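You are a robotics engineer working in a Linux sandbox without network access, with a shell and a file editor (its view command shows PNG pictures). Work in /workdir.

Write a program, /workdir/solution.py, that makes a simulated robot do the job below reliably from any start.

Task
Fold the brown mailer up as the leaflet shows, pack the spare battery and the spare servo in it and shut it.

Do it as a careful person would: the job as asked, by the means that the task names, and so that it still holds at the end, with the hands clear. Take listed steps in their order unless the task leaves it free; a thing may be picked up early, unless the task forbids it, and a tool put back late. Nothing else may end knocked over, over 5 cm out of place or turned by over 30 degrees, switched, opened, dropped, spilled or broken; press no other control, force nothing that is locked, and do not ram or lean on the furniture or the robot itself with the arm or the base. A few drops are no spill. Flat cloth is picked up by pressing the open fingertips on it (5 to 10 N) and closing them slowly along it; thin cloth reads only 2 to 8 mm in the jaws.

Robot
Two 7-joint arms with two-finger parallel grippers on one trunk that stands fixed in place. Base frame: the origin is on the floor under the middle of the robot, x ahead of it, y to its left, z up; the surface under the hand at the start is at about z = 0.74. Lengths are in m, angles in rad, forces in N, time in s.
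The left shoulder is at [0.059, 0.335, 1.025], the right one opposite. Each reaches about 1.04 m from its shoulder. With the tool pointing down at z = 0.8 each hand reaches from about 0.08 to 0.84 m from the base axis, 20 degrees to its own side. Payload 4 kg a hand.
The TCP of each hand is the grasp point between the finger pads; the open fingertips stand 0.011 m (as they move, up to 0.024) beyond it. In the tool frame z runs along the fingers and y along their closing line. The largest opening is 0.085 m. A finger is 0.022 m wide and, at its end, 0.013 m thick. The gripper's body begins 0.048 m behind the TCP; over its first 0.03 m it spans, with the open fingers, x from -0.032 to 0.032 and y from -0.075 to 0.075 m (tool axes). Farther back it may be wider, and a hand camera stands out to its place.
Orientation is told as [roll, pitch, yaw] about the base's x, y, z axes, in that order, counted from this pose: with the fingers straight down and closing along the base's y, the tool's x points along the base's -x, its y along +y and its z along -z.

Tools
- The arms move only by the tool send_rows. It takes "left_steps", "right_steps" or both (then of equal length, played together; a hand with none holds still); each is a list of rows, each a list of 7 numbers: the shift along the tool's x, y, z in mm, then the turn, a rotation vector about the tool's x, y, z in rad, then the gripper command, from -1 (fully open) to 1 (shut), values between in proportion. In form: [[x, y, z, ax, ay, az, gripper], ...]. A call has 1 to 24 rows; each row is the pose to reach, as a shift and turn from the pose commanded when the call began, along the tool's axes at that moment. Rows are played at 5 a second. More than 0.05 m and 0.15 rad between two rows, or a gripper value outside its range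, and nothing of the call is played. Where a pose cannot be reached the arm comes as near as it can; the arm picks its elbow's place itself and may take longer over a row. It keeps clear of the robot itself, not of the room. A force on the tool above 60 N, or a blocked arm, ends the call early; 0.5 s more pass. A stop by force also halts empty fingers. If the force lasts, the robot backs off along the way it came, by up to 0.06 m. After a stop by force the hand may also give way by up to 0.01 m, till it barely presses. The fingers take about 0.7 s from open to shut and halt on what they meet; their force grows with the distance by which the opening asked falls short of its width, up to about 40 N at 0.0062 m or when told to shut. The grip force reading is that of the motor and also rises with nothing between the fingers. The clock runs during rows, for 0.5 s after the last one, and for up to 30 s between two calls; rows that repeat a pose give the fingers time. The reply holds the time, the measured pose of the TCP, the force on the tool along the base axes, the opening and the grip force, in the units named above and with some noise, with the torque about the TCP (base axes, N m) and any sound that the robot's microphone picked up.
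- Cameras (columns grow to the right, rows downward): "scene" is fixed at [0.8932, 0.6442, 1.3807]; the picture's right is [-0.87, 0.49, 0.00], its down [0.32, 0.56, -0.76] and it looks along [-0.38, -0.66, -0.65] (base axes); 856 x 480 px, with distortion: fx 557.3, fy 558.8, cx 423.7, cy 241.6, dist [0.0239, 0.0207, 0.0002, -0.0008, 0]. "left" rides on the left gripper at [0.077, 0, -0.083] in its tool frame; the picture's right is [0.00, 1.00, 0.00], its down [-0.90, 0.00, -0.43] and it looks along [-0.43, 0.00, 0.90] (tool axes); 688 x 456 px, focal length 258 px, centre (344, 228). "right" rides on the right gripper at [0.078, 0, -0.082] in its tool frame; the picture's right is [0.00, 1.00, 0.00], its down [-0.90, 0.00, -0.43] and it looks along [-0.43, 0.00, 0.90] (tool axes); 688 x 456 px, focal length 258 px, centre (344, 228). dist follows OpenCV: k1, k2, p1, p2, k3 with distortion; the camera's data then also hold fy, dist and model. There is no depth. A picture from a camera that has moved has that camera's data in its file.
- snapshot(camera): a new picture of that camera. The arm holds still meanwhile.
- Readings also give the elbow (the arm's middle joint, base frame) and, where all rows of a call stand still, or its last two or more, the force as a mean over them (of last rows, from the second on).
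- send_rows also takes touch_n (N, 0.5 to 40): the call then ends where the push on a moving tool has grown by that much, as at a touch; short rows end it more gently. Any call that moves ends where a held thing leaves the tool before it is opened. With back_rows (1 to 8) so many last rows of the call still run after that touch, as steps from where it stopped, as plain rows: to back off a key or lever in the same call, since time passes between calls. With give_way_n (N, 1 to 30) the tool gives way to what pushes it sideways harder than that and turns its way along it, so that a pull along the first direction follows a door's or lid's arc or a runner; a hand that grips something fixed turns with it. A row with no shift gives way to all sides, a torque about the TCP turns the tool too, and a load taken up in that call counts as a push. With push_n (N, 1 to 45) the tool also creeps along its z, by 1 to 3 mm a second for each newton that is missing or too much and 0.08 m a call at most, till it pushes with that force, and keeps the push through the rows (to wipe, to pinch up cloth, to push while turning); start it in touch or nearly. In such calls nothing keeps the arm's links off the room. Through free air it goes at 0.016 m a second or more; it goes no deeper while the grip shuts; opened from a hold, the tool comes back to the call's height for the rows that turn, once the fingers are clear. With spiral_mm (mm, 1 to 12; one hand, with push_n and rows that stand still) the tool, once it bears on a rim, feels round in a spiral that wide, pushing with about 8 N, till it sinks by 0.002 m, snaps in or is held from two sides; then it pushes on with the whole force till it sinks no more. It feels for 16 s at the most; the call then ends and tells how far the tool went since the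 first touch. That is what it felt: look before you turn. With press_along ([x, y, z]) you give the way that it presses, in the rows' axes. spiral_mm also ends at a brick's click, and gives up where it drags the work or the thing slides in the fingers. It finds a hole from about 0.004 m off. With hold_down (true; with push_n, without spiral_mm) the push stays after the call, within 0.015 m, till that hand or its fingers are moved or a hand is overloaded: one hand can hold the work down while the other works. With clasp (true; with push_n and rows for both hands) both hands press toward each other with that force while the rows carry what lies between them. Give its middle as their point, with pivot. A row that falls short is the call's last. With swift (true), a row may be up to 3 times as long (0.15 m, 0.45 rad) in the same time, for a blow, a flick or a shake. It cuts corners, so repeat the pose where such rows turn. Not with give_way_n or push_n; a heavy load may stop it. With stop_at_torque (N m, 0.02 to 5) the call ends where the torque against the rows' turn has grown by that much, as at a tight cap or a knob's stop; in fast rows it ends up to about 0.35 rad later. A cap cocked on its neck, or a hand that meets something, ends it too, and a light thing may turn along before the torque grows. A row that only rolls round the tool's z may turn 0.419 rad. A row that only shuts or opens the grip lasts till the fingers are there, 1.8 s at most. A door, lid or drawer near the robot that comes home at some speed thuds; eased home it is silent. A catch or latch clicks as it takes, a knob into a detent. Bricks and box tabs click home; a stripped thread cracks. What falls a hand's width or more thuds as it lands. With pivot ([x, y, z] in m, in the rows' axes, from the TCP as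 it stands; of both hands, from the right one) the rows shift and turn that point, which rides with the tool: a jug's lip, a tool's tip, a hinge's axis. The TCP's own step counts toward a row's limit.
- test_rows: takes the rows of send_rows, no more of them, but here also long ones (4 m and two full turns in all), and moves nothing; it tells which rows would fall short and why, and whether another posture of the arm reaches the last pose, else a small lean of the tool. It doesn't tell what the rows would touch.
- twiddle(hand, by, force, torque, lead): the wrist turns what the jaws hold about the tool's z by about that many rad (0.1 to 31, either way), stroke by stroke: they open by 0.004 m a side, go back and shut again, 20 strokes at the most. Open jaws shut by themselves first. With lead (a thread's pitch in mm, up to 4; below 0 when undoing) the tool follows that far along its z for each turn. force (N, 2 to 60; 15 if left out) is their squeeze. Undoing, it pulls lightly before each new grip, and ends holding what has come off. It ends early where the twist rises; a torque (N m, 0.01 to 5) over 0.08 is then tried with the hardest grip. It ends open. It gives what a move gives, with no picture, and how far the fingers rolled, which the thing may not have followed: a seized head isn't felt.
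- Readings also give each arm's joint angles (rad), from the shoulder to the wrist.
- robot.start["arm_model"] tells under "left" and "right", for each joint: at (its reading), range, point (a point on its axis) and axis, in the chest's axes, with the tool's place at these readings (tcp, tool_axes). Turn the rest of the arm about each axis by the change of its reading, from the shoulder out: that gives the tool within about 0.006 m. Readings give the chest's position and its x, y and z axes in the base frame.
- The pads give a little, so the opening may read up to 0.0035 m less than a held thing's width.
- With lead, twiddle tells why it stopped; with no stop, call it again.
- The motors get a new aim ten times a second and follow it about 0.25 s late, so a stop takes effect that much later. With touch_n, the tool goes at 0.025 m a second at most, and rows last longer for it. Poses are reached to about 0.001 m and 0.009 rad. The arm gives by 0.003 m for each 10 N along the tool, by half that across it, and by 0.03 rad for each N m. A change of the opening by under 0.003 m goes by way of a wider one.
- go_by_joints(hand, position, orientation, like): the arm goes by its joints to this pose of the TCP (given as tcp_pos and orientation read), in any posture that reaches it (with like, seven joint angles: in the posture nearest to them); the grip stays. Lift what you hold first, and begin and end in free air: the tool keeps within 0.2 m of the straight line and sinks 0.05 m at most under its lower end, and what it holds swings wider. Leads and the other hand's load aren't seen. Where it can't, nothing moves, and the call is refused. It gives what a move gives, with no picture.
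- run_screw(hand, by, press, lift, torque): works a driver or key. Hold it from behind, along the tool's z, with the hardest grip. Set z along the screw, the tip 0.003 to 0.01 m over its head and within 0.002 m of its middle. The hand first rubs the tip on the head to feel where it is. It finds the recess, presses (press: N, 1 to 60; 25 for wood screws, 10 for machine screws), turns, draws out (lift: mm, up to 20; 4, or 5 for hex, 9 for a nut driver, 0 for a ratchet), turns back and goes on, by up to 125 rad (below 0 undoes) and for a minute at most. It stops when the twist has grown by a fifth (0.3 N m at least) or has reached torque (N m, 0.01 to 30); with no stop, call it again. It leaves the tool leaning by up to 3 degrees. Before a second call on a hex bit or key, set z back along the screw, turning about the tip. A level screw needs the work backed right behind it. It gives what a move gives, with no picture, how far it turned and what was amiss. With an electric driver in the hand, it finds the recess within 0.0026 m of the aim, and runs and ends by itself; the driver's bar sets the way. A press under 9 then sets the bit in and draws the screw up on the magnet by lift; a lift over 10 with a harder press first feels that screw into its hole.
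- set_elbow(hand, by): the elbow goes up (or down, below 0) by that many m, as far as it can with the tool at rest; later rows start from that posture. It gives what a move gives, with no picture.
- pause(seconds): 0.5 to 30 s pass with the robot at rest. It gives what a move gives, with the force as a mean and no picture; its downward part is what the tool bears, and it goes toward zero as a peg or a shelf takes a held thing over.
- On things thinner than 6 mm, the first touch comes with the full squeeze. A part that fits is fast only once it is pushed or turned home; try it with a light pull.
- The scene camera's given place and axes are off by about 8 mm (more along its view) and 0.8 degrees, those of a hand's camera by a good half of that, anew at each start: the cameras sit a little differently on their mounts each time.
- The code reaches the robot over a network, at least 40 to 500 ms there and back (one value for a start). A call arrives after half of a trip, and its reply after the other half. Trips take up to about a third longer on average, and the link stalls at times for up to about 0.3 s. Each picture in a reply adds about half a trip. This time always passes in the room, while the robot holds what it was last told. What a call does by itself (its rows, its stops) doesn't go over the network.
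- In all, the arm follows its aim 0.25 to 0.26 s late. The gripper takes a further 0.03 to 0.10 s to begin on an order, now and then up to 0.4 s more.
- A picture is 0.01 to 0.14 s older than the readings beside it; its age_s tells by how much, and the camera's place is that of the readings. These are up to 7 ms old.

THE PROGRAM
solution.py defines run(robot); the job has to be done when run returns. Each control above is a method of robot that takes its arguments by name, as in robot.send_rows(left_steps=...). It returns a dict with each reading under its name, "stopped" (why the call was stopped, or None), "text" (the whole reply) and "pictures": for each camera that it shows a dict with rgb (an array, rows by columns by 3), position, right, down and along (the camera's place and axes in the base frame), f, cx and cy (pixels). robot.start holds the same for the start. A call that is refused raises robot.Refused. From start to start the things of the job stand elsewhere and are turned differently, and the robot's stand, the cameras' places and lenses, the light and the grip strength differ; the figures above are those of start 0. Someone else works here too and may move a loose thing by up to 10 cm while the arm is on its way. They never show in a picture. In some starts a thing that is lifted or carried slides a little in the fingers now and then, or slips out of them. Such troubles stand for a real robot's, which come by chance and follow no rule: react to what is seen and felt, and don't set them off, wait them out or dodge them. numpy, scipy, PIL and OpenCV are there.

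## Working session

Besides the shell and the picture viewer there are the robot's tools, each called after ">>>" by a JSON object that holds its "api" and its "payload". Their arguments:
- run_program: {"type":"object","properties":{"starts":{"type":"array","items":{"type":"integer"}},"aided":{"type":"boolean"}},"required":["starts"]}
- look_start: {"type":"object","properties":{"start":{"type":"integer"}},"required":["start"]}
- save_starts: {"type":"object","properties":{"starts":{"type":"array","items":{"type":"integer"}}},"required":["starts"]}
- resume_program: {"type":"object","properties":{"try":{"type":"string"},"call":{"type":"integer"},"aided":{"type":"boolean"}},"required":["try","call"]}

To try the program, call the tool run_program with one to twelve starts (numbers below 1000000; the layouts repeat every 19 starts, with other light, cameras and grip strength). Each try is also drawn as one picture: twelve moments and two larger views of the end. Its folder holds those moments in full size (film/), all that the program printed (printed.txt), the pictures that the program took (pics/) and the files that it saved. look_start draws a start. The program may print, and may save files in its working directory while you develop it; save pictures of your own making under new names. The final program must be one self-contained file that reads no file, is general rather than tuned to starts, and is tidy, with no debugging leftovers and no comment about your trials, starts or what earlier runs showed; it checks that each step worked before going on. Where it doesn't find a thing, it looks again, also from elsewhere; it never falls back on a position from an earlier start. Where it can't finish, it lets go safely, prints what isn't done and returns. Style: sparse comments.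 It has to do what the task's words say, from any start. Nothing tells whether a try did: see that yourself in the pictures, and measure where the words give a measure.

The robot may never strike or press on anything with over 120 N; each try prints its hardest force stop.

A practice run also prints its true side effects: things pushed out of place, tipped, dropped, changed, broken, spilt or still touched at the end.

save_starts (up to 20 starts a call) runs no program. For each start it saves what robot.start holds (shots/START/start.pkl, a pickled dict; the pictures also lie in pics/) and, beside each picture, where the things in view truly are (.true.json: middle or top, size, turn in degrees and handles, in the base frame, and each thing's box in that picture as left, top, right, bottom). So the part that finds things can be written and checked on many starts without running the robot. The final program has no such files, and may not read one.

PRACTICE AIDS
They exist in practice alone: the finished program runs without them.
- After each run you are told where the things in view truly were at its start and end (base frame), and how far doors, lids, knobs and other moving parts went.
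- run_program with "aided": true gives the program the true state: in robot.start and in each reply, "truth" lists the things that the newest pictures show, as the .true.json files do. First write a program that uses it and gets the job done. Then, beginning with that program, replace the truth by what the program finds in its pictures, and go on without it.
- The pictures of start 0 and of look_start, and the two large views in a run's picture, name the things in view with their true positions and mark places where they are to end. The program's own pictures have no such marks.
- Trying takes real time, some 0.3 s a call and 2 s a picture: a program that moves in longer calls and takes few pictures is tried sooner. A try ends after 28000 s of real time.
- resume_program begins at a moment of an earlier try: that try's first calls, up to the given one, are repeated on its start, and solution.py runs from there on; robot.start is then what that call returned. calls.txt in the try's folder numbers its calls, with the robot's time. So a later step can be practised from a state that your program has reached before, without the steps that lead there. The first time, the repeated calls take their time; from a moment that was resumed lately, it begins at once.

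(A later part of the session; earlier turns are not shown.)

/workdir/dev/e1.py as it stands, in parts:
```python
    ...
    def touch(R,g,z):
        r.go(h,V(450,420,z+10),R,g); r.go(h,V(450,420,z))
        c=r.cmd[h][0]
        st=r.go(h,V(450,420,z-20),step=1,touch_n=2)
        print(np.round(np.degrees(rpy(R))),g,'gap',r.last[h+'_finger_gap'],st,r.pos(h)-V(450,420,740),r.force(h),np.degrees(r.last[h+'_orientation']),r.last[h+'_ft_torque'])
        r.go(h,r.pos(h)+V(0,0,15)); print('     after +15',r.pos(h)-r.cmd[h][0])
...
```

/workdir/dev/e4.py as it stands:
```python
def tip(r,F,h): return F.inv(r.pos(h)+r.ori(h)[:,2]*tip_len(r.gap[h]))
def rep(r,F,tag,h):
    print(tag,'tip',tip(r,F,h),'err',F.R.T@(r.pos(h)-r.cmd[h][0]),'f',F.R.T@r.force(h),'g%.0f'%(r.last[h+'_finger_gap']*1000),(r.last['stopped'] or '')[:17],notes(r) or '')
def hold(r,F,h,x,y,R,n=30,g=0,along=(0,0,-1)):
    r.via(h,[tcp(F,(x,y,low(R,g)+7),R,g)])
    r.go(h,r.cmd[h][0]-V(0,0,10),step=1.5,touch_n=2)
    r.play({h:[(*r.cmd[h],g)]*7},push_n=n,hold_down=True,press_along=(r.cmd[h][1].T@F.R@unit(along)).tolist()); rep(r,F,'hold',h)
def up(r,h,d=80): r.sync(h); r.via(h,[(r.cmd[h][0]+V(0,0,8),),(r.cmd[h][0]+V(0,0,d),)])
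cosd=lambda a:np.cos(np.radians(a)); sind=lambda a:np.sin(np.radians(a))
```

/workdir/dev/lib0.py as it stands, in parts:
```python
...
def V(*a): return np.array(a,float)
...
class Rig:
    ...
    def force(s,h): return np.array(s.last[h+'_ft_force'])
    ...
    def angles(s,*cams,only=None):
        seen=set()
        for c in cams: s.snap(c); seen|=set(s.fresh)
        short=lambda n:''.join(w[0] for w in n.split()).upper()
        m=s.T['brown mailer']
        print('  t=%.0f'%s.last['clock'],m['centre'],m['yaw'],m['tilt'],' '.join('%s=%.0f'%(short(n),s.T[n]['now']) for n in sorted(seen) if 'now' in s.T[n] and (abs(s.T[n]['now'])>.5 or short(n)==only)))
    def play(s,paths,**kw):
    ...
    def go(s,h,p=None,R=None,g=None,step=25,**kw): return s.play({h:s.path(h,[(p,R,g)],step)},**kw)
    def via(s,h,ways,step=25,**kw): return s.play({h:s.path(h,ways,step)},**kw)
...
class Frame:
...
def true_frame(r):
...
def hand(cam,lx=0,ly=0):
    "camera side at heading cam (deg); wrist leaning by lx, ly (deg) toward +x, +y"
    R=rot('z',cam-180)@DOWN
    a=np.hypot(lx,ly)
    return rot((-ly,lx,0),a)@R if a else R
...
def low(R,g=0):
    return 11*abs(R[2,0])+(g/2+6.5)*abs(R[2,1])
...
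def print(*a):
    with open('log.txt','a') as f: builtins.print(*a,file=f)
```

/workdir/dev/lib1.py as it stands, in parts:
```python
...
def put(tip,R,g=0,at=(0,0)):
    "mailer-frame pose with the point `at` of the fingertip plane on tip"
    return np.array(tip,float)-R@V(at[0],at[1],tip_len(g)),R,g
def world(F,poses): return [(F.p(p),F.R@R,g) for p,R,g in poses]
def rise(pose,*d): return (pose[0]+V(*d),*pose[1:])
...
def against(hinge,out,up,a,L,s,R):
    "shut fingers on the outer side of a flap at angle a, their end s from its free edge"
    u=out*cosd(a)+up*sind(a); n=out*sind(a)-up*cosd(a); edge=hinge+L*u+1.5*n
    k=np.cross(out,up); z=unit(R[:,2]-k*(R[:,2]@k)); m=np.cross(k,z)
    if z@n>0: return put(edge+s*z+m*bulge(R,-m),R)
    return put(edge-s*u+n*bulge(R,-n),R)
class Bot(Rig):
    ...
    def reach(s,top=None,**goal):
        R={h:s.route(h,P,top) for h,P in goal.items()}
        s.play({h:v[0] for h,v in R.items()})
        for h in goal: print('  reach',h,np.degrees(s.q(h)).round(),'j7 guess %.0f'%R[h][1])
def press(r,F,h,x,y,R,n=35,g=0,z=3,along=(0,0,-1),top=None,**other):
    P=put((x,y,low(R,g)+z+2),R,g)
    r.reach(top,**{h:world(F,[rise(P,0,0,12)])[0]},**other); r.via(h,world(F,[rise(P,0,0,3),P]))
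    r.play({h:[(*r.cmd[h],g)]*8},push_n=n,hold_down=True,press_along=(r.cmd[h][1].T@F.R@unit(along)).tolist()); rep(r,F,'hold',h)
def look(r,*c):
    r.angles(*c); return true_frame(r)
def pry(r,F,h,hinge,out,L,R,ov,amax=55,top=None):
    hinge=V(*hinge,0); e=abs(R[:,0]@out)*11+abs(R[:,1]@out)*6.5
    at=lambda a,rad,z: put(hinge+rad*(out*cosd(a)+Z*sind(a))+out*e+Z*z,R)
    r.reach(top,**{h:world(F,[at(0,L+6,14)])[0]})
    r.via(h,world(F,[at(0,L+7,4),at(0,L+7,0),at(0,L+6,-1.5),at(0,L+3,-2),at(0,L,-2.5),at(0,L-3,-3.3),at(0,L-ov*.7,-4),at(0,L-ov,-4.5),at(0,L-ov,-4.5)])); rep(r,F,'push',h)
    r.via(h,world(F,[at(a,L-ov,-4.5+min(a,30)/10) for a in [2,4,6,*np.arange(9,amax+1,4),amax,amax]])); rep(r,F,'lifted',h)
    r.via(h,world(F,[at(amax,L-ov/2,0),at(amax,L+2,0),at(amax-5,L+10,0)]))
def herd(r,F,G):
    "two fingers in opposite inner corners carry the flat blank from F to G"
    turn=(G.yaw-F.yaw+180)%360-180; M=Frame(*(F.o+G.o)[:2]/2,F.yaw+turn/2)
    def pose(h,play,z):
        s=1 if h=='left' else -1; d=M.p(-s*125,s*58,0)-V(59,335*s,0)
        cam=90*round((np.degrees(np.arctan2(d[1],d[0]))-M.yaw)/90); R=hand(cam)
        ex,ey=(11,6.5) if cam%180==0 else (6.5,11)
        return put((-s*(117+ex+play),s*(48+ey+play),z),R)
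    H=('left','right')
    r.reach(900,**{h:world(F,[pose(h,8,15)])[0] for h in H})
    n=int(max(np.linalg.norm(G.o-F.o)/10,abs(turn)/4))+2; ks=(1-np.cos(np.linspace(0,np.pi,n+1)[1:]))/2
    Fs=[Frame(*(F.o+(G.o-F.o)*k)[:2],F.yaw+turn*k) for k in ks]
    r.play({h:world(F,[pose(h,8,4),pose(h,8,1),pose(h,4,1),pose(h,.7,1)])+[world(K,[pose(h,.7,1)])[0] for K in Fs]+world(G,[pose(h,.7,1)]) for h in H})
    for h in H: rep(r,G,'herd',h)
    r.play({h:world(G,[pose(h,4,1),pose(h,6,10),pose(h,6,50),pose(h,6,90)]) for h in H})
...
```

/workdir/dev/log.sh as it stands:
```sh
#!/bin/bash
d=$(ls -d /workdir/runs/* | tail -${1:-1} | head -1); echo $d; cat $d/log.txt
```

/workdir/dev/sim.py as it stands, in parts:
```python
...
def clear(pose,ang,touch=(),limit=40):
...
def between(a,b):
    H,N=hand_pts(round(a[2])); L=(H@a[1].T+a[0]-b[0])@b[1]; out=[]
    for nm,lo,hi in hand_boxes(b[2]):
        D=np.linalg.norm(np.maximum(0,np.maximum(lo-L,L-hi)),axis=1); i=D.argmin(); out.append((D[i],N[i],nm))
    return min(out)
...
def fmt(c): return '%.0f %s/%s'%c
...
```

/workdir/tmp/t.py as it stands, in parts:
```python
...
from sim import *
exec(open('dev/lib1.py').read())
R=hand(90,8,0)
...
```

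View /workdir/tmp/a.png

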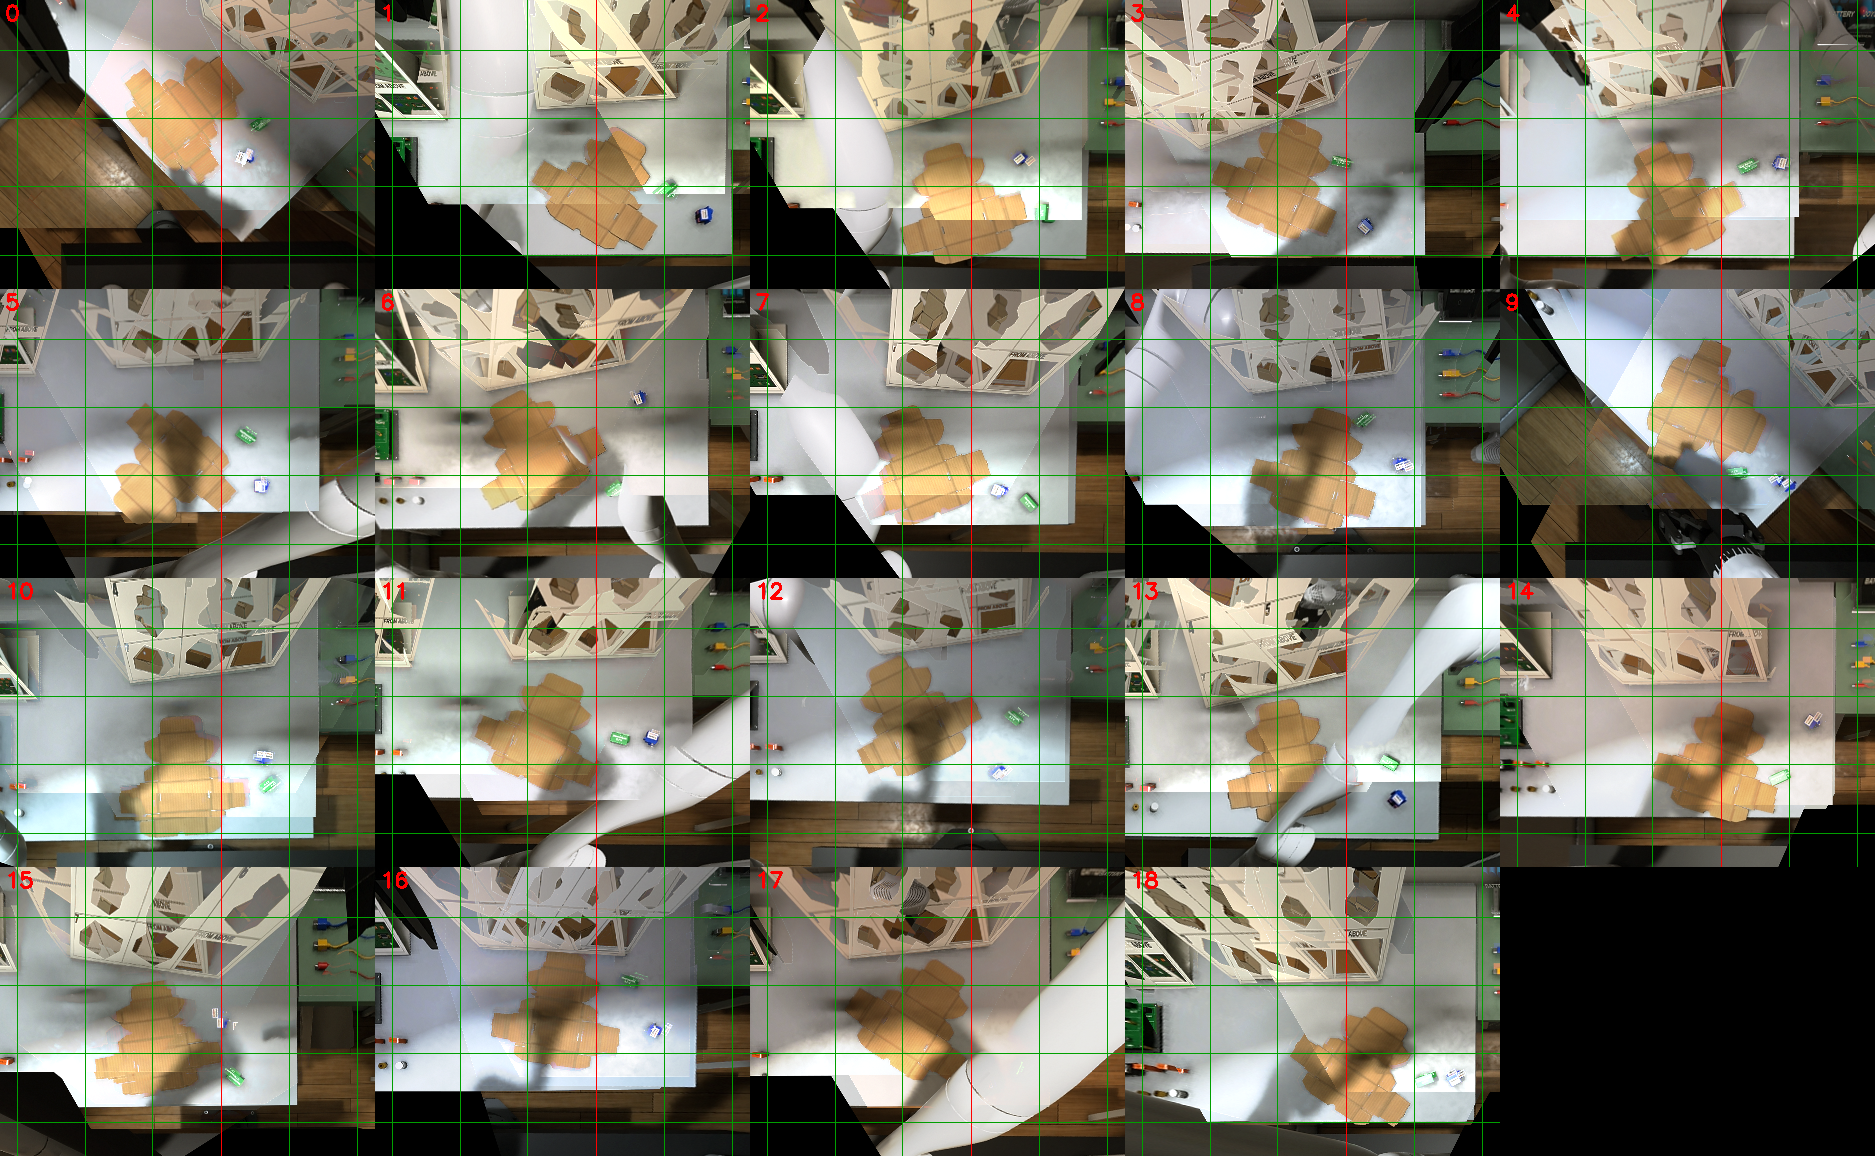

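```bash
cd /workdir; python - <<'E'
s=open('dev/lib1.py').read()
s=s.replace("ex,ey=(11,6.5) if cam%180==0 else (6.5,11)","ex,ey=(11,9) if cam%180==0 else (9,11)").replace("pose(h,.7,1)","pose(h,1.2,1)").replace("pose(h,4,1),pose(h,1.2,1)","pose(h,4,1),pose(h,1.2,1)")
open('dev/lib1.py','w').write(s)
E
cat > dev/e11.py <<'E'
def back_path(R,T,amax,x=0):
    out=[]
    for a in [0,1.5,3,*np.arange(6,amax,4.5),amax,amax]:
        lid=min(a,6); tk=T+min(a,5); u=lambda b:Y*cosd(b)+Z*sind(b)
        hinge=V(x,46.5,1.5)+53.1*u(a)+89.5*u(a+lid)
        out.append(against(hinge,Y,Z,a+lid+tk,47,np.interp(a,[0,20],[14,24]),R))
    return out
def run(robot):
    r=Bot(robot); F=true_frame(r)
    x,y,dw={308:(315,140,(10,20,30)),460:(415,160,(30,)),376:(375,190,(2,4,8))}[round(r.T['brown mailer']['centre'][0]*1000)]
    herd(r,F,Frame(x,y,-90)); F=look(r,'left','right')
    R=hand(90)
    press(r,F,'left',-38,25,hand(135,-22,22),33,right=world(F,[put((28,-125,60),R)])[0])
    pry(r,F,'right',(28,-46.5),-Y,52,R,9)
    r.go('right',r.cmd['right'][0]+F.R@V(0,-15,10)); F=look(r,'right')
    if r.T['front wall']['now']<10: return
    P=lambda a: against(V(28,-46.5,1.5),-Y,Z,a,52,np.interp(a,[0,45,70],[10,12,15]),R)
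    a0=r.T['front wall']['now']
    r.via('right',world(F,[rise(P(a0),0,-22,10),rise(P(a0),0,-20,0),rise(P(a0),0,-8,0),P(a0)])); rep(r,F,'push','right')
    r.via('right',world(F,[P(a) for a in [*np.arange(a0,142,10),142,142]])); rep(r,F,'fold','right'); r.angles('right')
    for k,dwell in enumerate(dw):
        if k: r.via('right',world(F,[P(a) for a in [*np.arange(70,142,15),142,142]]))
        robot.pause(seconds=dwell)
        r.via('right',world(F,[P(a) for a in [*np.arange(135,100,-12),*np.arange(100,58,-6)]])); print('dwell',dwell); r.angles('right')
    up(r,'right',70); up(r,'left',90); F=look(r,'left','right')
    R=hand(-90)
    r.reach(900,left=world(F,[put((-60,260,160),R)])[0])
    press(r,F,'right',25,155,hand(-62,15,-30),30,top=900,left=world(F,[put((-30,260,120),R)])[0])
    pry(r,F,'left',(-15,189.1),Y,47,R,9)
    r.go('left',r.cmd['left'][0]+F.R@V(0,20,30)); F=look(r,'left','right')
    if r.T['tuck flap']['now']<10: return
    up(r,'right',100)
    R=hand(-90,0,15)
    P=back_path(R,r.T['tuck flap']['now'],142)
    press(r,F,'right',168,0,hand(90,28,0),25,top=850,left=world(F,[rise(P[0],0,12,40)])[0])
    r.via('left',world(F,[rise(P[0],0,12,0),rise(P[0],0,4,0)])); rep(r,F,'start','left')
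    r.via('left',world(F,P)); rep(r,F,'fold','left'); r.angles('left')
    robot.pause(seconds=30); r.angles('left')
    r.via('left',world(F,P[::-1][:18])); r.angles('left')
    r.go('left',r.cmd['left'][0]+F.R@V(0,20,40)); r.angles('left','scene')
E
cat dev/lib0.py dev/e4.py dev/lib1.py dev/e11.py > solution.py
```

```text
(no output)
```

>>> {"api": "run_program", "payload": {"starts": [16,10,7], "aided": true}}

```text
start 16: the program ran to its end; ended at 31 s after 15 calls; force stops 0; side effects: mailer is still touched; picture: runs/023_start16/film.png
truly, at the start (base frame, m): brown mailer middle [0.46, 0.121, 0.741], turned -97.0 degrees; spare battery middle [0.61, -0.096, 0.748], turned -108.0 degrees; brown mailer inside top [0.464, 0.121, 0.743], turned -97.0 degrees; spare servo middle [0.468, -0.167, 0.749], turned -28.0 degrees; brown mailer right inner wall middle [0.438, -0.041, 0.741], turned to -0.0 degrees (shut 90.0, open 0.0); brown mailer left wall top middle [0.477, 0.255, 0.741], turned to -0.0 degrees (shut 90.0, open 0.0); brown mailer left outer wall middle [0.473, 0.226, 0.741], turned to -0.0 degrees (shut 90.0, open 0.0); brown mailer left inner wall middle [0.481, 0.284, 0.741], turned to -0.0 degrees (shut 90.0, open 0.0); brown mailer left back ear middle [0.543, 0.206, 0.741], turned to 0.0 degrees (shut 90.0, open 0.0); brown mailer right wall top middle [0.442, -0.012, 0.741], turned to -0.0 degrees (shut 90.0, open 0.0); brown mailer left front ear middle [0.401, 0.225, 0.741], turned to -0.0 degrees (shut 90.0, open 0.0); brown mailer right back ear middle [0.518, 0.018, 0.741], turned to 0.0 degrees (shut 90.0, open 0.0); brown mailer right outer wall middle [0.446, 0.017, 0.741], turned to -0.0 degrees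 (shut 90.0, open 0.0); brown mailer right lid wing middle [0.592, 0.017, 0.741], turned to 0.0 degrees (shut 90.0, open 0.0); brown mailer left lid wing middle [0.614, 0.188, 0.741], turned to 0.0 degrees (shut 90.0, open 0.0); brown mailer back wall middle [0.532, 0.112, 0.741], turned to -0.0 degrees (shut 90.0, open 0.0)
truly, at the end (base frame, m): brown mailer middle [0.422, 0.157, 0.741], turned -87.0 degrees; spare battery middle [0.61, -0.096, 0.748], turned -108.0 degrees; brown mailer inside top [0.426, 0.157, 0.743], turned -87.0 degrees; spare servo middle [0.468, -0.167, 0.749], turned -28.0 degrees; brown mailer left back ear middle [0.489, 0.255, 0.742], turned to 0.1 degrees (shut 90.0, open 0.0); brown mailer back wall middle [0.495, 0.16, 0.742], turned to 0.3 degrees (shut 90.0, open 0.0); brown mailer left outer wall middle [0.417, 0.262, 0.742], turned to 0.2 degrees (shut 90.0, open 0.0); brown mailer front wall middle [0.349, 0.154, 0.742], turned to -0.0 degrees (shut 90.0, open 0.0); brown mailer left wall top middle [0.416, 0.292, 0.742], turned to 0.1 degrees (shut 90.0, open 0.0); brown mailer right front ear middle [0.355, 0.059, 0.742], turned to 0.7 degrees (shut 90.0, open 0.0); brown mailer left front ear middle [0.346, 0.249, 0.741], turned to 0.0 degrees (shut 90.0, open 0.0); brown mailer left lid wing middle [0.562, 0.249, 0.742], turned to 0.0 degrees (shut 90.0, open 0.0); brown mailer lid middle [0.566, 0.164, 0.742], turned to -0.2 degrees (shut 90.0, open 0.0); brown mailer left inner wall middle [0.415, 0.321, 0.742], turned to -0.0 degrees (shut 90.0, open 0.0); brown mailer right back ear middle [0.497, 0.066, 0.742], turned to 0.0 degrees (shut 90.0, open 0.0); brown mailer right outer wall middle [0.426, 0.052, 0.742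], turned to 0.5 degrees (shut 90.0, open 0.0)
truly, parts that move: brown mailer right inner wall turns from 90 (shut) to 0 (open) degrees: -0 at the start, -0 to -0 on the way, -0 at the end; brown mailer left wall top turns from 90 (shut) to 0 (open) degrees: -0 at the start, -0 to 0.1 on the way, 0.1 at the end; brown mailer left outer wall turns from 90 (shut) to 0 (open) degrees: -0 at the start, -0 to 0.2 on the way, 0.2 at the end; brown mailer left inner wall turns from 90 (shut) to 0 (open) degrees: -0 at the start, -0 to -0 on the way, -0 at the end; brown mailer left back ear turns from 90 (shut) to 0 (open) degrees: 0 at the start, 0 to 0.1 on the way, 0.1 at the end; brown mailer right wall top turns from 90 (shut) to 0 (open) degrees: -0 at the start, -0 to -0 on the way, 0 at the end; brown mailer left front ear turns from 90 (shut) to 0 (open) degrees: -0 at the start, -0 to -0 on the way, 0 at the end; brown mailer right back ear turns from 90 (shut) to 0 (open) degrees: 0 at the start, 0 to 0 on the way, 0 at the end

start 10: the program ran to its end; ended at 30 s after 15 calls; force stops 0; side effects: mailer is still touched; picture: runs/023_start10/film.png
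truly, at the start (base frame, m): brown mailer middle [0.308, 0.11, 0.741], turned -86.0 degrees; spare battery middle [0.344, -0.134, 0.748], turned 128.0 degrees; brown mailer inside top [0.312, 0.11, 0.743], turned -86.0 degrees; spare servo middle [0.422, -0.116, 0.749], turned 81.0 degrees; brown mailer left lid wing middle [0.447, 0.205, 0.741], turned to 0.0 degrees (shut 90.0, open 0.0); brown mailer tuck flap middle [0.52, 0.123, 0.741], turned to -0.0 degrees (shut 90.0, open 0.0); brown mailer lid middle [0.452, 0.119, 0.741], turned to -0.0 degrees (shut 90.0, open 0.0); brown mailer left back ear middle [0.373, 0.209, 0.741], turned to 0.0 degrees (shut 90.0, open 0.0); brown mailer back wall middle [0.381, 0.115, 0.741], turned to -0.0 degrees (shut 90.0, open 0.0); brown mailer right lid wing middle [0.458, 0.033, 0.741], turned to 0.0 degrees (shut 90.0, open 0.0); mailer leaflet middle [0.759, 0.074, 0.873], turned -84.0 degrees; brown mailer right inner wall middle [0.318, -0.054, 0.741], turned to -0.0 degrees (shut 90.0, open 0.0); brown mailer right back ear middle [0.385, 0.02, 0.741], turned to 0.0 degrees (shut 90.0, open 0.0); brown mailer right wall top middle [0.316, -0.025, 0.741], turned to -0.0 degrees (shut 90.0, open 0.0); brown mailer left outer wall middle [0.301, 0.215, 0.741], turned to -0.0 degrees (shut 90.0, open 0.0); brown mailer right outer wall middle [0.315, 0.005, 0.741], turned to -0.0 degrees (shut 90.0, open 0.0)
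truly, at the end (base frame, m): brown mailer middle [0.32, 0.137, 0.741], turned -87.0 degrees; spare battery middle [0.344, -0.134, 0.748], turned 128.0 degrees; brown mailer inside top [0.324, 0.138, 0.743], turned -87.0 degrees; spare servo middle [0.422, -0.116, 0.749], turned 81.0 degrees; brown mailer back wall middle [0.394, 0.141, 0.742], turned to 0.2 degrees (shut 90.0, open 0.0); brown mailer left back ear middle [0.388, 0.235, 0.742], turned to 0.1 degrees (shut 90.0, open 0.0); brown mailer left outer wall middle [0.316, 0.242, 0.742], turned to 0.2 degrees (shut 90.0, open 0.0); brown mailer front wall middle [0.248, 0.134, 0.742], turned to -0.0 degrees (shut 90.0, open 0.0); brown mailer left wall top middle [0.314, 0.272, 0.742], turned to 0.0 degrees (shut 90.0, open 0.0); brown mailer right front ear middle [0.253, 0.04, 0.742], turned to 0.2 degrees (shut 90.0, open 0.0); brown mailer left front ear middle [0.245, 0.229, 0.742], turned to 0.0 degrees (shut 90.0, open 0.0); brown mailer left lid wing middle [0.461, 0.23, 0.742], turned to 0.0 degrees (shut 90.0, open 0.0); brown mailer lid middle [0.465, 0.144, 0.742], turned to -0.1 degrees (shut 90.0, open 0.0); brown mailer left inner wall middle [0.313, 0.301, 0.742], turned to 0.0 degrees (shut 90.0, open 0.0); brown mailer right back ear middle [0.396, 0.046, 0.742], turned to 0.0 degrees (shut 90.0, open 0.0); brown mailer right outer wall middle [0.325, 0.033, 0.742], turned to 0.5 degrees (shut 90.0, open 0.0)
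truly, parts that move: brown mailer left lid wing turns from 90 (shut) to 0 (open) degrees: 0 at the start, 0 to 0 on the way, 0 at the end; brown mailer tuck flap turns from 90 (shut) to 0 (open) degrees: -0 at the start, -0 to -0 on the way, -0 at the end; brown mailer lid turns from 90 (shut) to 0 (open) degrees: -0 at the start, -0.1 to -0 on the way, -0.1 at the end; brown mailer left back ear turns from 90 (shut) to 0 (open) degrees: 0 at the start, 0 to 0.1 on the way, 0.1 at the end; brown mailer back wall turns from 90 (shut) to 0 (open) degrees: -0 at the start, -0 to 0.2 on the way, 0.2 at the end; brown mailer right lid wing turns from 90 (shut) to 0 (open) degrees: 0 at the start, 0 to 0 on the way, 0 at the end; brown mailer right inner wall turns from 90 (shut) to 0 (open) degrees: -0 at the start, -0 to -0 on the way, -0 at the end; brown mailer right back ear turns from 90 (shut) to 0 (open) degrees: 0 at the start, 0 to 0 on the way, 0 at the end

start 7: the program ran to its end; ended at 30 s after 15 calls; force stops 0; side effects: mailer is still touched; picture: runs/023_start7/film.png
truly, at the start (base frame, m): brown mailer middle [0.376, 0.136, 0.741], turned -69.0 degrees; spare battery middle [0.322, -0.161, 0.748], turned -138.0 degrees; brown mailer inside top [0.379, 0.137, 0.743], turned -69.0 degrees; spare servo middle [0.356, -0.077, 0.749], turned 158.0 degrees; brown mailer left lid wing middle [0.481, 0.267, 0.741], turned to 0.0 degrees (shut 90.0, open 0.0); brown mailer tuck flap middle [0.574, 0.21, 0.741], turned to -0.0 degrees (shut 90.0, open 0.0); brown mailer lid middle [0.511, 0.187, 0.741], turned to -0.0 degrees (shut 90.0, open 0.0); brown mailer left back ear middle [0.409, 0.25, 0.741], turned to 0.0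 degrees (shut 90.0, open 0.0); brown mailer back wall middle [0.444, 0.161, 0.741], turned to -0.0 degrees (shut 90.0, open 0.0); brown mailer right lid wing middle [0.541, 0.106, 0.741], turned to 0.0 degrees (shut 90.0, open 0.0); brown mailer right inner wall middle [0.433, -0.018, 0.741], turned to -0.0 degrees (shut 90.0, open 0.0); brown mailer right wall top middle [0.423, 0.009, 0.741], turned to -0.0 degrees (shut 90.0, open 0.0); brown mailer left outer wall middle [0.339, 0.234, 0.741], turned to -0.0 degrees (shut 90.0, open 0.0); brown mailer left wall top middle [0.328, 0.262, 0.741], turned to -0.0 degrees (shut 90.0, open 0.0); brown mailer right back ear middle [0.476, 0.072, 0.741], turned to 0.0 degrees (shut 90.0, open 0.0); brown mailer right outer wall middle [0.413, 0.037, 0.741], turned to -0.0 degrees (shut 90.0, open 0.0)
truly, at the end (base frame, m): brown mailer middle [0.377, 0.164, 0.741], turned -79.0 degrees; spare battery middle [0.322, -0.161, 0.748], turned -138.0 degrees; brown mailer inside top [0.38, 0.164, 0.743], turned -79.0 degrees; spare servo middle [0.356, -0.077, 0.749], turned 158.0 degrees; brown mailer left back ear middle [0.428, 0.271, 0.742], turned to 0.4 degrees (shut 90.0, open 0.0); brown mailer back wall middle [0.448, 0.178, 0.742], turned to 0.2 degrees (shut 90.0, open 0.0); brown mailer left outer wall middle [0.356, 0.267, 0.742], turned to 0.2 degrees (shut 90.0, open 0.0); brown mailer front wall middle [0.305, 0.149, 0.742], turned to -0.0 degrees (shut 90.0, open 0.0); brown mailer left wall top middle [0.35, 0.296, 0.742], turned to 0.0 degrees (shut 90.0, open 0.0); brown mailer right front ear middle [0.325, 0.057, 0.742], turned to 0.3 degrees (shut 90.0, open 0.0); brown mailer left front ear middle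 [0.288, 0.242, 0.741], turned to 0.0 degrees (shut 90.0, open 0.0); brown mailer left lid wing middle [0.501, 0.276, 0.742], turned to 0.0 degrees (shut 90.0, open 0.0); brown mailer lid middle [0.518, 0.192, 0.742], turned to -0.1 degrees (shut 90.0, open 0.0); brown mailer left inner wall middle [0.344, 0.324, 0.742], turned to 0.0 degrees (shut 90.0, open 0.0); brown mailer right back ear middle [0.465, 0.085, 0.742], turned to 0.1 degrees (shut 90.0, open 0.0); brown mailer right outer wall middle [0.397, 0.061, 0.742], turned to 0.4 degrees (shut 90.0, open 0.0)
truly, parts that move: brown mailer left lid wing turns from 90 (shut) to 0 (open) degrees: 0 at the start, 0 to 0 on the way, 0 at the end; brown mailer tuck flap turns from 90 (shut) to 0 (open) degrees: -0 at the start, -0 to -0 on the way, -0 at the end; brown mailer lid turns from 90 (shut) to 0 (open) degrees: -0 at the start, -0.1 to -0 on the way, -0.1 at the end; brown mailer left back ear turns from 90 (shut) to 0 (open) degrees: 0 at the start, 0 to 0.4 on the way, 0.4 at the end; brown mailer back wall turns from 90 (shut) to 0 (open) degrees: -0 at the start, -0 to 0.2 on the way, 0.2 at the end; brown mailer right lid wing turns from 90 (shut) to 0 (open) degrees: 0 at the start, 0 to 0 on the way, 0 at the end; brown mailer right inner wall turns from 90 (shut) to 0 (open) degrees: -0 at the start, -0 to -0 on the way, -0 at the end; brown mailer right wall top turns from 90 (shut) to 0 (open) degrees: -0 at the start, -0 to -0 on the way, -0 at the end
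```

```bash
cd /workdir; for k in 3 2 1; do dev/log.sh $k | grep -v reach; done
```

```text
/workdir/runs/023_start10
herd tip [-127.4   60.1    0.1] err [-0.1 -0.1 -0.9] f [-0.  -0.1  0. ] g0  
herd tip [129.  -58.    0.1] err [-0.3  0.2 -0.9] f [0.2 0.1 0. ] g0  
  t=12 [0.316, 0.139, 0.742] -90.0 0 
hold tip [-37.5  25.3   8. ] err [0. 0. 0.] f [-2.7 -1.3 31.9] g0  
push tip [  27.5 -110.4   -0.3] err [-0.5 -9.6  4.2] f [  0.3 -12.4  12.8] g0  
lifted tip [ 28.2 -82.5  33.6] err [ 0.2 -0.3 -0.1] f [ 0.8 -0.4 -0.3] g0  
  t=30 [0.32, 0.137, 0.741] -87.0 0 
/workdir/runs/023_start16
herd tip [-126.7   60.3    0.2] err [ 0.5 -0.  -0.8] f [-1.   0.3 -0.4] g0  
herd tip [129.7 -58.6   1.6] err [ 0.5 -0.5  0.6] f [ 1.2 -1.1 -0.9] g0  
  t=13 [0.416, 0.159, 0.742] -90.0 0 RFE=1
hold tip [-38.2  25.7   7.8] err [0. 0. 0.] f [-2.6 -6.  33.2] g0  
push tip [  27.6 -110.2   -0.1] err [-0.4 -9.5  4.4] f [  2.  -10.9  10.4] g0  
lifted tip [ 28.3 -82.   34.2] err [0.3 0.2 0.5] f [ 0.  -0.3  0.2] g0  
  t=31 [0.422, 0.157, 0.741] -87.0 0 RFE=1
/workdir/runs/023_start7
herd tip [-127.    59.5    0.9] err [ 0.2 -0.7 -0.1] f [-0.4 -0.2  0.1] g0  
herd tip [127.3 -61.3   2.5] err [ 0.1 -1.1  1.5] f [2.  0.4 3.7] g0  
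  t=13 [0.372, 0.165, 0.742] -81.0 0 
hold tip [-38.2  25.7   7.6] err [0. 0. 0.] f [-3.  -2.2 33.2] g0  
push tip [  26.8 -110.2    0. ] err [-1.2 -9.5  4.5] f [  3.9 -14.9  13. ] g0  
lifted tip [ 28.7 -82.3  33.4] err [ 0.7 -0.2 -0.3] f [-0.2  0.2  0.9] g0  
  t=30 [0.377, 0.164, 0.741] -79.0 0 
```

```bash
cd /workdir
python - <<'E'
s=open('dev/lib1.py').read()
s=s.replace("cam=90*round((np.degrees(np.arctan2(d[1],d[0]))-M.yaw)/90); R=hand(cam)","cam=45+90*round((np.degrees(np.arctan2(d[1],d[0]))-M.yaw-45)/90); R=hand(cam)")
s=s.replace("ex,ey=(11,9) if cam%180==0 else (9,11)","ex=ey=12.4").replace("pose(h,1.2,1)","pose(h,1,1)")
s=s.replace("along=(0,0,-1),top=None,**other):","along=(0,0,-1),top=None,bias=None,**other):")
s=s.replace("rep(r,F,'hold',h)\ndef look","""rep(r,F,'hold',h)
    if bias is not None:
        d=(F.R@V(*bias,0)+r.force(h)*V(1,1,0))*.8; p,Q=r.cmd[h]
        r.play({h:[(p+d/2,Q,g)]+[(p+d,Q,g)]*3},push_n=n,hold_down=True,press_along=(Q.T@-Z).tolist()); rep(r,F,'bias',h)
def look""")
open('dev/lib1.py','w').write(s)
E
cat > tmp/t.py <<'E'
exec(open('dev/sim.py').read()); exec(open('dev/lib1.py').read())
R=hand(90)
for hx,hy,Rh in ((-28,28,hand(135,-22,22)),(-28,30,hand(135,-22,30)),(-28,30,hand(110,-20,32)),(-30,30,hand(120,-28,28))):
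    H=put((hx,hy,low(Rh)+3),Rh)
    at=lambda a,rad,z: put(V(-28,-46.5,0)+rad*(-Y*cosd(a)+Z*sind(a))-Y*11+Z*z,R)
    P=lambda a: against(V(40,-46.5,1.5),-Y,Z,a,52,15,R)
    print(fmt(between(H,at(55,43,0))),fmt(between(H,at(30,43,0))),[fmt(between(H,P(a))) for a in (90,120,142)],fmt(clear(H,{'front':142})),[fmt(clear(P(a),{'front':a},['front'])) for a in (60,90,142)])
E
python tmp/t.py
```

```text
30 base/cam 34 body/cam ['55 body/link', '40 body/link', '27 body/link'] 22 knuckle/front ['21 back/ear_f_r', '21 back/ear_f_r', '22 back/ear_f_r']
44 body/cam 43 body/cam ['66 body/link', '49 body/link', '37 body/link'] 27 back/front ['21 back/ear_f_r', '21 back/ear_f_r', '22 back/ear_f_r']
51 body/cam 53 body/cam ['59 body/cam', '48 link/cam', '33 link/cam'] 26 knuckle/back ['21 back/ear_f_r', '21 back/ear_f_r', '22 back/ear_f_r']
52 body/cam 52 body/cam ['69 body/cam', '59 link/cam', '45 body/link'] 24 knuckle/floor ['21 back/ear_f_r', '21 back/ear_f_r', '22 back/ear_f_r']
```

```bash
cd /workdir; python - <<'E'
s=open('dev/e11.py').read()
s=s.replace("press(r,F,'left',-38,25,hand(135,-22,22),33,right=world(F,[put((28,-125,60),R)])[0])","press(r,F,'left',-28,28,hand(135,-20,26),35,bias=(0,-5),right=world(F,[put((-28,-125,60),R)])[0])")
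s=s.replace("pry(r,F,'right',(28,-46.5),-Y,52,R,9)","pry(r,F,'right',(-28,-46.5),-Y,52,R,9)").replace("V(28,-46.5,1.5)","V(36,-46.5,1.5)")
s=s.replace("30,top=900,left","30,top=900,bias=(0,4),left")
open('dev/e11.py','w').write(s)
E
cat dev/lib0.py dev/e4.py dev/lib1.py dev/e11.py > solution.py
```

```text
(no output)
```

>>> {"api": "run_program", "payload": {"starts": [16,7], "aided": true}}

```text
start 16: the program ran to its end; ended at 110 s after 40 calls; force stops 0; side effects: mailer lid is still touched; picture: runs/024_start16/film.png
truly, at the start (base frame, m): brown mailer middle [0.46, 0.121, 0.741], turned -97.0 degrees; spare battery middle [0.61, -0.096, 0.748], turned -108.0 degrees; brown mailer inside top [0.464, 0.121, 0.743], turned -97.0 degrees; spare servo middle [0.468, -0.167, 0.749], turned -28.0 degrees; brown mailer right inner wall middle [0.438, -0.041, 0.741], turned to -0.0 degrees (shut 90.0, open 0.0); brown mailer left wall top middle [0.477, 0.255, 0.741], turned to -0.0 degrees (shut 90.0, open 0.0); brown mailer left outer wall middle [0.473, 0.226, 0.741], turned to -0.0 degrees (shut 90.0, open 0.0); brown mailer left inner wall middle [0.481, 0.284, 0.741], turned to -0.0 degrees (shut 90.0, open 0.0); brown mailer left back ear middle [0.543, 0.206, 0.741], turned to 0.0 degrees (shut 90.0, open 0.0); brown mailer right wall top middle [0.442, -0.012, 0.741], turned to -0.0 degrees (shut 90.0, open 0.0); brown mailer left front ear middle [0.401, 0.225, 0.741], turned to -0.0 degrees (shut 90.0, open 0.0); brown mailer right back ear middle [0.518, 0.018, 0.741], turned to 0.0 degrees (shut 90.0, open 0.0); brown mailer right outer wall middle [0.446, 0.017, 0.741], turned to -0.0 degrees (shut 90.0,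 open 0.0); brown mailer right lid wing middle [0.592, 0.017, 0.741], turned to 0.0 degrees (shut 90.0, open 0.0); brown mailer left lid wing middle [0.614, 0.188, 0.741], turned to 0.0 degrees (shut 90.0, open 0.0); brown mailer back wall middle [0.532, 0.112, 0.741], turned to -0.0 degrees (shut 90.0, open 0.0)
truly, at the end (base frame, m): brown mailer middle [0.431, 0.15, 0.742], turned -93.0 degrees; spare battery middle [0.61, -0.096, 0.748], turned -108.0 degrees; brown mailer inside top [0.435, 0.15, 0.743], turned -93.0 degrees; brown mailer lid middle [0.576, 0.143, 0.741], turned to 0.1 degrees (shut 90.0, open 0.0); brown mailer right lid wing middle [0.571, 0.057, 0.742], turned to 0.4 degrees (shut 90.0, open 0.0); brown mailer tuck flap middle [0.643, 0.139, 0.741], turned to 0.1 degrees (shut 90.0, open 0.0); brown mailer back wall middle [0.504, 0.146, 0.741], turned to -0.0 degrees (shut 90.0, open 0.0); brown mailer right back ear middle [0.498, 0.052, 0.742], turned to 0.2 degrees (shut 90.0, open 0.0); mailer leaflet middle [0.792, 0.117, 0.873], turned -93.0 degrees; brown mailer left lid wing middle [0.58, 0.228, 0.742], turned to 0.2 degrees (shut 90.0, open 0.0); brown mailer left back ear middle [0.508, 0.241, 0.742], turned to 0.1 degrees (shut 90.0, open 0.0); brown mailer right outer wall middle [0.426, 0.045, 0.742], turned to 0.1 degrees (shut 90.0, open 0.0); brown mailer right wall top middle [0.424, 0.016, 0.742], turned to -0.0 degrees (shut 90.0, open 0.0); brown mailer front wall middle [0.381, 0.153, 0.768], turned to 81.5 degrees (shut 90.0, open 0.0); brown mailer right inner wall middle [0.423, -0.013, 0.742], turned to -0.0 degrees (shut 90.0, open 0.0); brown mailer left outer wall middle [0.437, 0.255, 0.742], turned to 0.1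 degrees (shut 90.0, open 0.0)
truly, parts that move: brown mailer right inner wall turns from 90 (shut) to 0 (open) degrees: -0 at the start, -0 to -0 on the way, -0 at the end; brown mailer left wall top turns from 90 (shut) to 0 (open) degrees: -0 at the start, -0.1 to -0 on the way, -0.1 at the end; brown mailer left outer wall turns from 90 (shut) to 0 (open) degrees: -0 at the start, -0 to 0.1 on the way, 0.1 at the end; brown mailer left inner wall turns from 90 (shut) to 0 (open) degrees: -0 at the start, -0 to 0.2 on the way, 0.2 at the end; brown mailer left back ear turns from 90 (shut) to 0 (open) degrees: 0 at the start, 0 to 0.1 on the way, 0.1 at the end; brown mailer right wall top turns from 90 (shut) to 0 (open) degrees: -0 at the start, -0 to -0 on the way, -0 at the end; brown mailer left front ear turns from 90 (shut) to 0 (open) degrees: -0 at the start, -5 to -0 on the way, -1.1 at the end; brown mailer right back ear turns from 90 (shut) to 0 (open) degrees: 0 at the start, 0 to 0.2 on the way, 0.2 at the end

start 7: the program ran to its end; ended at 101 s after 48 calls; force stops 0; side effects: mailer lid is still touched; picture: runs/024_start7/film.png
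truly, at the start (base frame, m): brown mailer middle [0.376, 0.136, 0.741], turned -69.0 degrees; spare battery middle [0.322, -0.161, 0.748], turned -138.0 degrees; brown mailer inside top [0.379, 0.137, 0.743], turned -69.0 degrees; spare servo middle [0.356, -0.077, 0.749], turned 158.0 degrees; brown mailer left lid wing middle [0.481, 0.267, 0.741], turned to 0.0 degrees (shut 90.0, open 0.0); brown mailer tuck flap middle [0.574, 0.21, 0.741], turned to -0.0 degrees (shut 90.0, open 0.0); brown mailer lid middle [0.511, 0.187, 0.741], turned to -0.0 degrees (shut 90.0, open 0.0); brown mailer left back ear middle [0.409, 0.25, 0.741], turned to 0.0 degrees (shut 90.0, open 0.0); brown mailer back wall middle [0.444, 0.161, 0.741], turned to -0.0 degrees (shut 90.0, open 0.0); brown mailer right lid wing middle [0.541, 0.106, 0.741], turned to 0.0 degrees (shut 90.0, open 0.0); brown mailer right inner wall middle [0.433, -0.018, 0.741], turned to -0.0 degrees (shut 90.0, open 0.0); brown mailer right wall top middle [0.423, 0.009, 0.741], turned to -0.0 degrees (shut 90.0, open 0.0); brown mailer left outer wall middle [0.339, 0.234, 0.741], turned to -0.0 degrees (shut 90.0, open 0.0); brown mailer left wall top middle [0.328, 0.262, 0.741], turned to -0.0 degrees (shut 90.0, open 0.0); brown mailer right back ear middle [0.476, 0.072, 0.741], turned to 0.0 degrees (shut 90.0, open 0.0); brown mailer right outer wall middle [0.413, 0.037, 0.741], turned to -0.0 degrees (shut 90.0, open 0.0)
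truly, at the end (base frame, m): brown mailer middle [0.37, 0.168, 0.742], turned -81.0 degrees; spare battery middle [0.322, -0.161, 0.748], turned -138.0 degrees; brown mailer inside top [0.374, 0.169, 0.743], turned -81.0 degrees; spare servo middle [0.356, -0.077, 0.749], turned 158.0 degrees; brown mailer lid middle [0.513, 0.192, 0.741], turned to 0.1 degrees (shut 90.0, open 0.0); brown mailer right lid wing middle [0.527, 0.107, 0.742], turned to 0.4 degrees (shut 90.0, open 0.0); brown mailer tuck flap middle [0.579, 0.203, 0.741], turned to 0.2 degrees (shut 90.0, open 0.0); brown mailer back wall middle [0.442, 0.18, 0.741], turned to -0.0 degrees (shut 90.0, open 0.0); brown mailer right back ear middle [0.456, 0.086, 0.742], turned to 0.2 degrees (shut 90.0, open 0.0); brown mailer left lid wing middle [0.499, 0.277, 0.741], turned to 0.1 degrees (shut 90.0, open 0.0); brown mailer left back ear middle [0.425, 0.273, 0.742], turned to 0.1 degrees (shut 90.0, open 0.0); brown mailer right outer wall middle [0.387, 0.065, 0.742], turned to 0.0 degrees (shut 90.0, open 0.0); brown mailer right wall top middle [0.392, 0.035, 0.742], turned to 0.2 degrees (shut 90.0, open 0.0); brown mailer front wall middle [0.321, 0.16, 0.768], turned to 82.0 degrees (shut 90.0, open 0.0); brown mailer right inner wall middle [0.397, 0.007, 0.742], turned to -0.0 degrees (shut 90.0, open 0.0); brown mailer left outer wall middle [0.353, 0.272, 0.742], turned to 0.1 degrees (shut 90.0, open 0.0)
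truly, parts that move: brown mailer left lid wing turns from 90 (shut) to 0 (open) degrees: 0 at the start, 0 to 0.1 on the way, 0.1 at the end; brown mailer tuck flap turns from 90 (shut) to 0 (open) degrees: -0 at the start, -0.2 to 0.2 on the way, 0.2 at the end; brown mailer lid turns from 90 (shut) to 0 (open) degrees: -0 at the start, -0 to 0.1 on the way, 0.1 at the end; brown mailer left back ear turns from 90 (shut) to 0 (open) degrees: 0 at the start, 0 to 0.1 on the way, 0.1 at the end; brown mailer back wall turns from 90 (shut) to 0 (open) degrees: -0 at the start, -0 to 0.1 on the way, -0 at the end; brown mailer right lid wing turns from 90 (shut) to 0 (open) degrees: 0 at the start, 0 to 0.4 on the way, 0.4 at the end; brown mailer right inner wall turns from 90 (shut) to 0 (open) degrees: -0 at the start, -0 to -0 on the way, -0 at the end; brown mailer right wall top turns from 90 (shut) to 0 (open) degrees: -0 at the start, -0 to 0.3 on the way, 0.2 at the end
```

```bash
cd /workdir; for k in 2 1; do dev/log.sh $k | grep -v reach; done
```

```text
/workdir/runs/024_start16
herd tip [-130.    60.1    2.7] err [ 0.3 -1.3  1.7] f [2.1 1.3 3.2] g0  
herd tip [130.8 -61.2   2.6] err [0.4 0.1 1.6] f [1.7 0.5 5.3] g0  
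  t=12 [0.434, 0.147, 0.742] -94.0 0 
hold tip [-28.   28.3   8.2] err [0. 0. 0.] f [-3.3 -6.5 34.3] g0  
bias tip [-28.   27.9   8.1] err [0. 0. 0.] f [ 3.7  7.7 33.2] g0  
push tip [ -28.1 -110.7    0. ] err [-0.1 -9.9  4.5] f [  3.2 -12.5  11.3] g0  
lifted tip [-28.  -95.2  37.6] err [ -0.1 -12.6   3.9] f [  3.5 -16.3  10.4] g0  
  t=32 [0.434, 0.147, 0.741] -94.0 0 FW=24
push tip [  37.6 -106.1   10.6] err [ 1.6 -0.6  0.1] f [ 0.3 -0.7 -0.2] g0  
fold tip [ 36.9 -27.   32. ] err [ 0.9 -4.4  1.2] f [ 1.  -6.6  1.4] g0  
  t=38 [0.434, 0.147, 0.741] -94.0 0 FW=137 LFE=-4 RFE=-4
dwell 30
  t=72 [0.434, 0.147, 0.741] -93.0 0 FW=82 LFE=-1 RFE=-1
  t=76 [0.429, 0.149, 0.742] -93.0 0 FW=82 LFE=-1 RFE=-1
hold tip [ 21.4 157.5   8.4] err [0. 0. 0.] f [ 7.2 -8.4 29.1] g0  
bias tip [ 21.4 157.5   8.6] err [0. 0. 0.] f [-0.9 -1.3 27.1] g0  
push tip [-15.4 244.1   2.1] err [-0.4  5.6  6.6] f [ 0.4  8.1 35.9] g0  
lifted tip [-16.9 212.9   7.2] err [ -1.7  -8.5 -22.4] f [ 0.9 -1.  -0.2] g0  
  t=109 [0.431, 0.15, 0.742] -93.0 0 FW=82
/workdir/runs/024_start7
herd tip [-130.7   61.1    0.3] err [-0.3 -0.3 -0.7] f [0.6 0.7 0.6] g0  
herd tip [130.7 -62.1   2.7] err [ 0.2 -0.8  1.7] f [2.3 1.7 5.9] g0  
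  t=12 [0.371, 0.166, 0.742] -81.0 0 
hold tip [-28.   27.    8.1] err [0. 0. 0.] f [-3.3 -3.1 35.3] g0  
bias tip [-28.   26.9   8. ] err [0. 0. 0.] f [ 0.8  4.4 35.3] g0  
push tip [ -28.  -110.3   -0.1] err [-0.1 -9.5  4.4] f [  3.5 -12.8  10.6] g0  
lifted tip [-28.4 -95.3  37.3] err [ -0.6 -12.7   3.6] f [  3.4 -16.1  10.7] g0  
  t=31 [0.371, 0.166, 0.741] -81.0 0 FW=21
push tip [  36.6 -107.     9.7] err [ 0.6 -0.4  1.8] f [-0.7 -1.4  0.5] g0  
fold tip [ 35.5 -26.5  32.9] err [-0.5 -3.9  2.1] f [ 1.1 -5.8  1.4] g0  
  t=37 [0.371, 0.166, 0.741] -81.0 0 FW=136 LFE=-3 RFE=-3
dwell 2
  t=42 [0.371, 0.166, 0.741] -81.0 0 FW=77 LFE=-1 RFE=-1
dwell 4
  t=52 [0.371, 0.166, 0.741] -81.0 0 FW=81 LFE=-1 RFE=-1
dwell 8
  t=66 [0.371, 0.166, 0.741] -81.0 0 FW=82 LFE=-1 RFE=-1
  t=69 [0.369, 0.167, 0.742] -81.0 0 FW=82 LFE=-1 RFE=-1
hold tip [ 23.9 158.5   8.4] err [0. 0. 0.] f [ 6.6 -7.9 30.6] g0  
bias tip [ 23.9 158.4   8.4] err [0. 0. 0.] f [-0.1 -1.8 27.7] g0  
push tip [-17.4 244.3   2.3] err [-2.3  5.7  6.8] f [-0.4  9.6 33.2] g0  
lifted tip [-17.6 215.8  12.9] err [ -2.4  -5.9 -16.7] f [-0.2 -0.3  0.6] g0  
  t=101 [0.37, 0.168, 0.742] -81.0 0 FW=82
```

```bash
cd /workdir; tail -12 runs/024_start7/log.txt; tail -12 runs/024_start7/calls.txt | cut -c1-300; ls runs/024_start7/film
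```

```text
dwell 8
  t=66 [0.371, 0.166, 0.741] -81.0 0 FW=82 LFE=-1 RFE=-1
  t=69 [0.369, 0.167, 0.742] -81.0 0 FW=82 LFE=-1 RFE=-1
  reach left [-22.  56. -66.  73.  50.  82. 131.] j7 guess 164
  reach right [46. 50. -8. 95. 81. 13. 91.] j7 guess 166
  reach left [-18.  60. -64.  74.  53.  78. 127.] j7 guess 161
hold tip [ 23.9 158.5   8.4] err [0. 0. 0.] f [ 6.6 -7.9 30.6] g0  
bias tip [ 23.9 158.4   8.4] err [0. 0. 0.] f [-0.1 -1.8 27.7] g0  
  reach left [-16.  67. -59.  79.  59.  67. 121.] j7 guess 159
push tip [-17.4 244.3   2.3] err [-2.3  5.7  6.8] f [-0.4  9.6 33.2] g0  
lifted tip [-17.6 215.8  12.9] err [ -2.4  -5.9 -16.7] f [-0.2 -0.3  0.6] g0  
  t=101 [0.37, 0.168, 0.742] -81.0 0 FW=82
37 82.7 s send_rows
38 85.2 s send_rows
39 86.2 s send_rows
40 88.5 s send_rows
41 89.9 s send_rows
42 91.6 s send_rows
43 94.0 s send_rows
44 98.1 s send_rows
45 99.4 s send_rows
46 100.6 s send_rows
47 100.7 s snapshot
48 101.0 s snapshot
00_0s.png
01_6s.png
02_17s.png
03_25s.png
04_37s.png
05_42s.png
06_63s.png
07_69s.png
08_83s.png
09_89s.png
10_99s.png
11_101s.png
```

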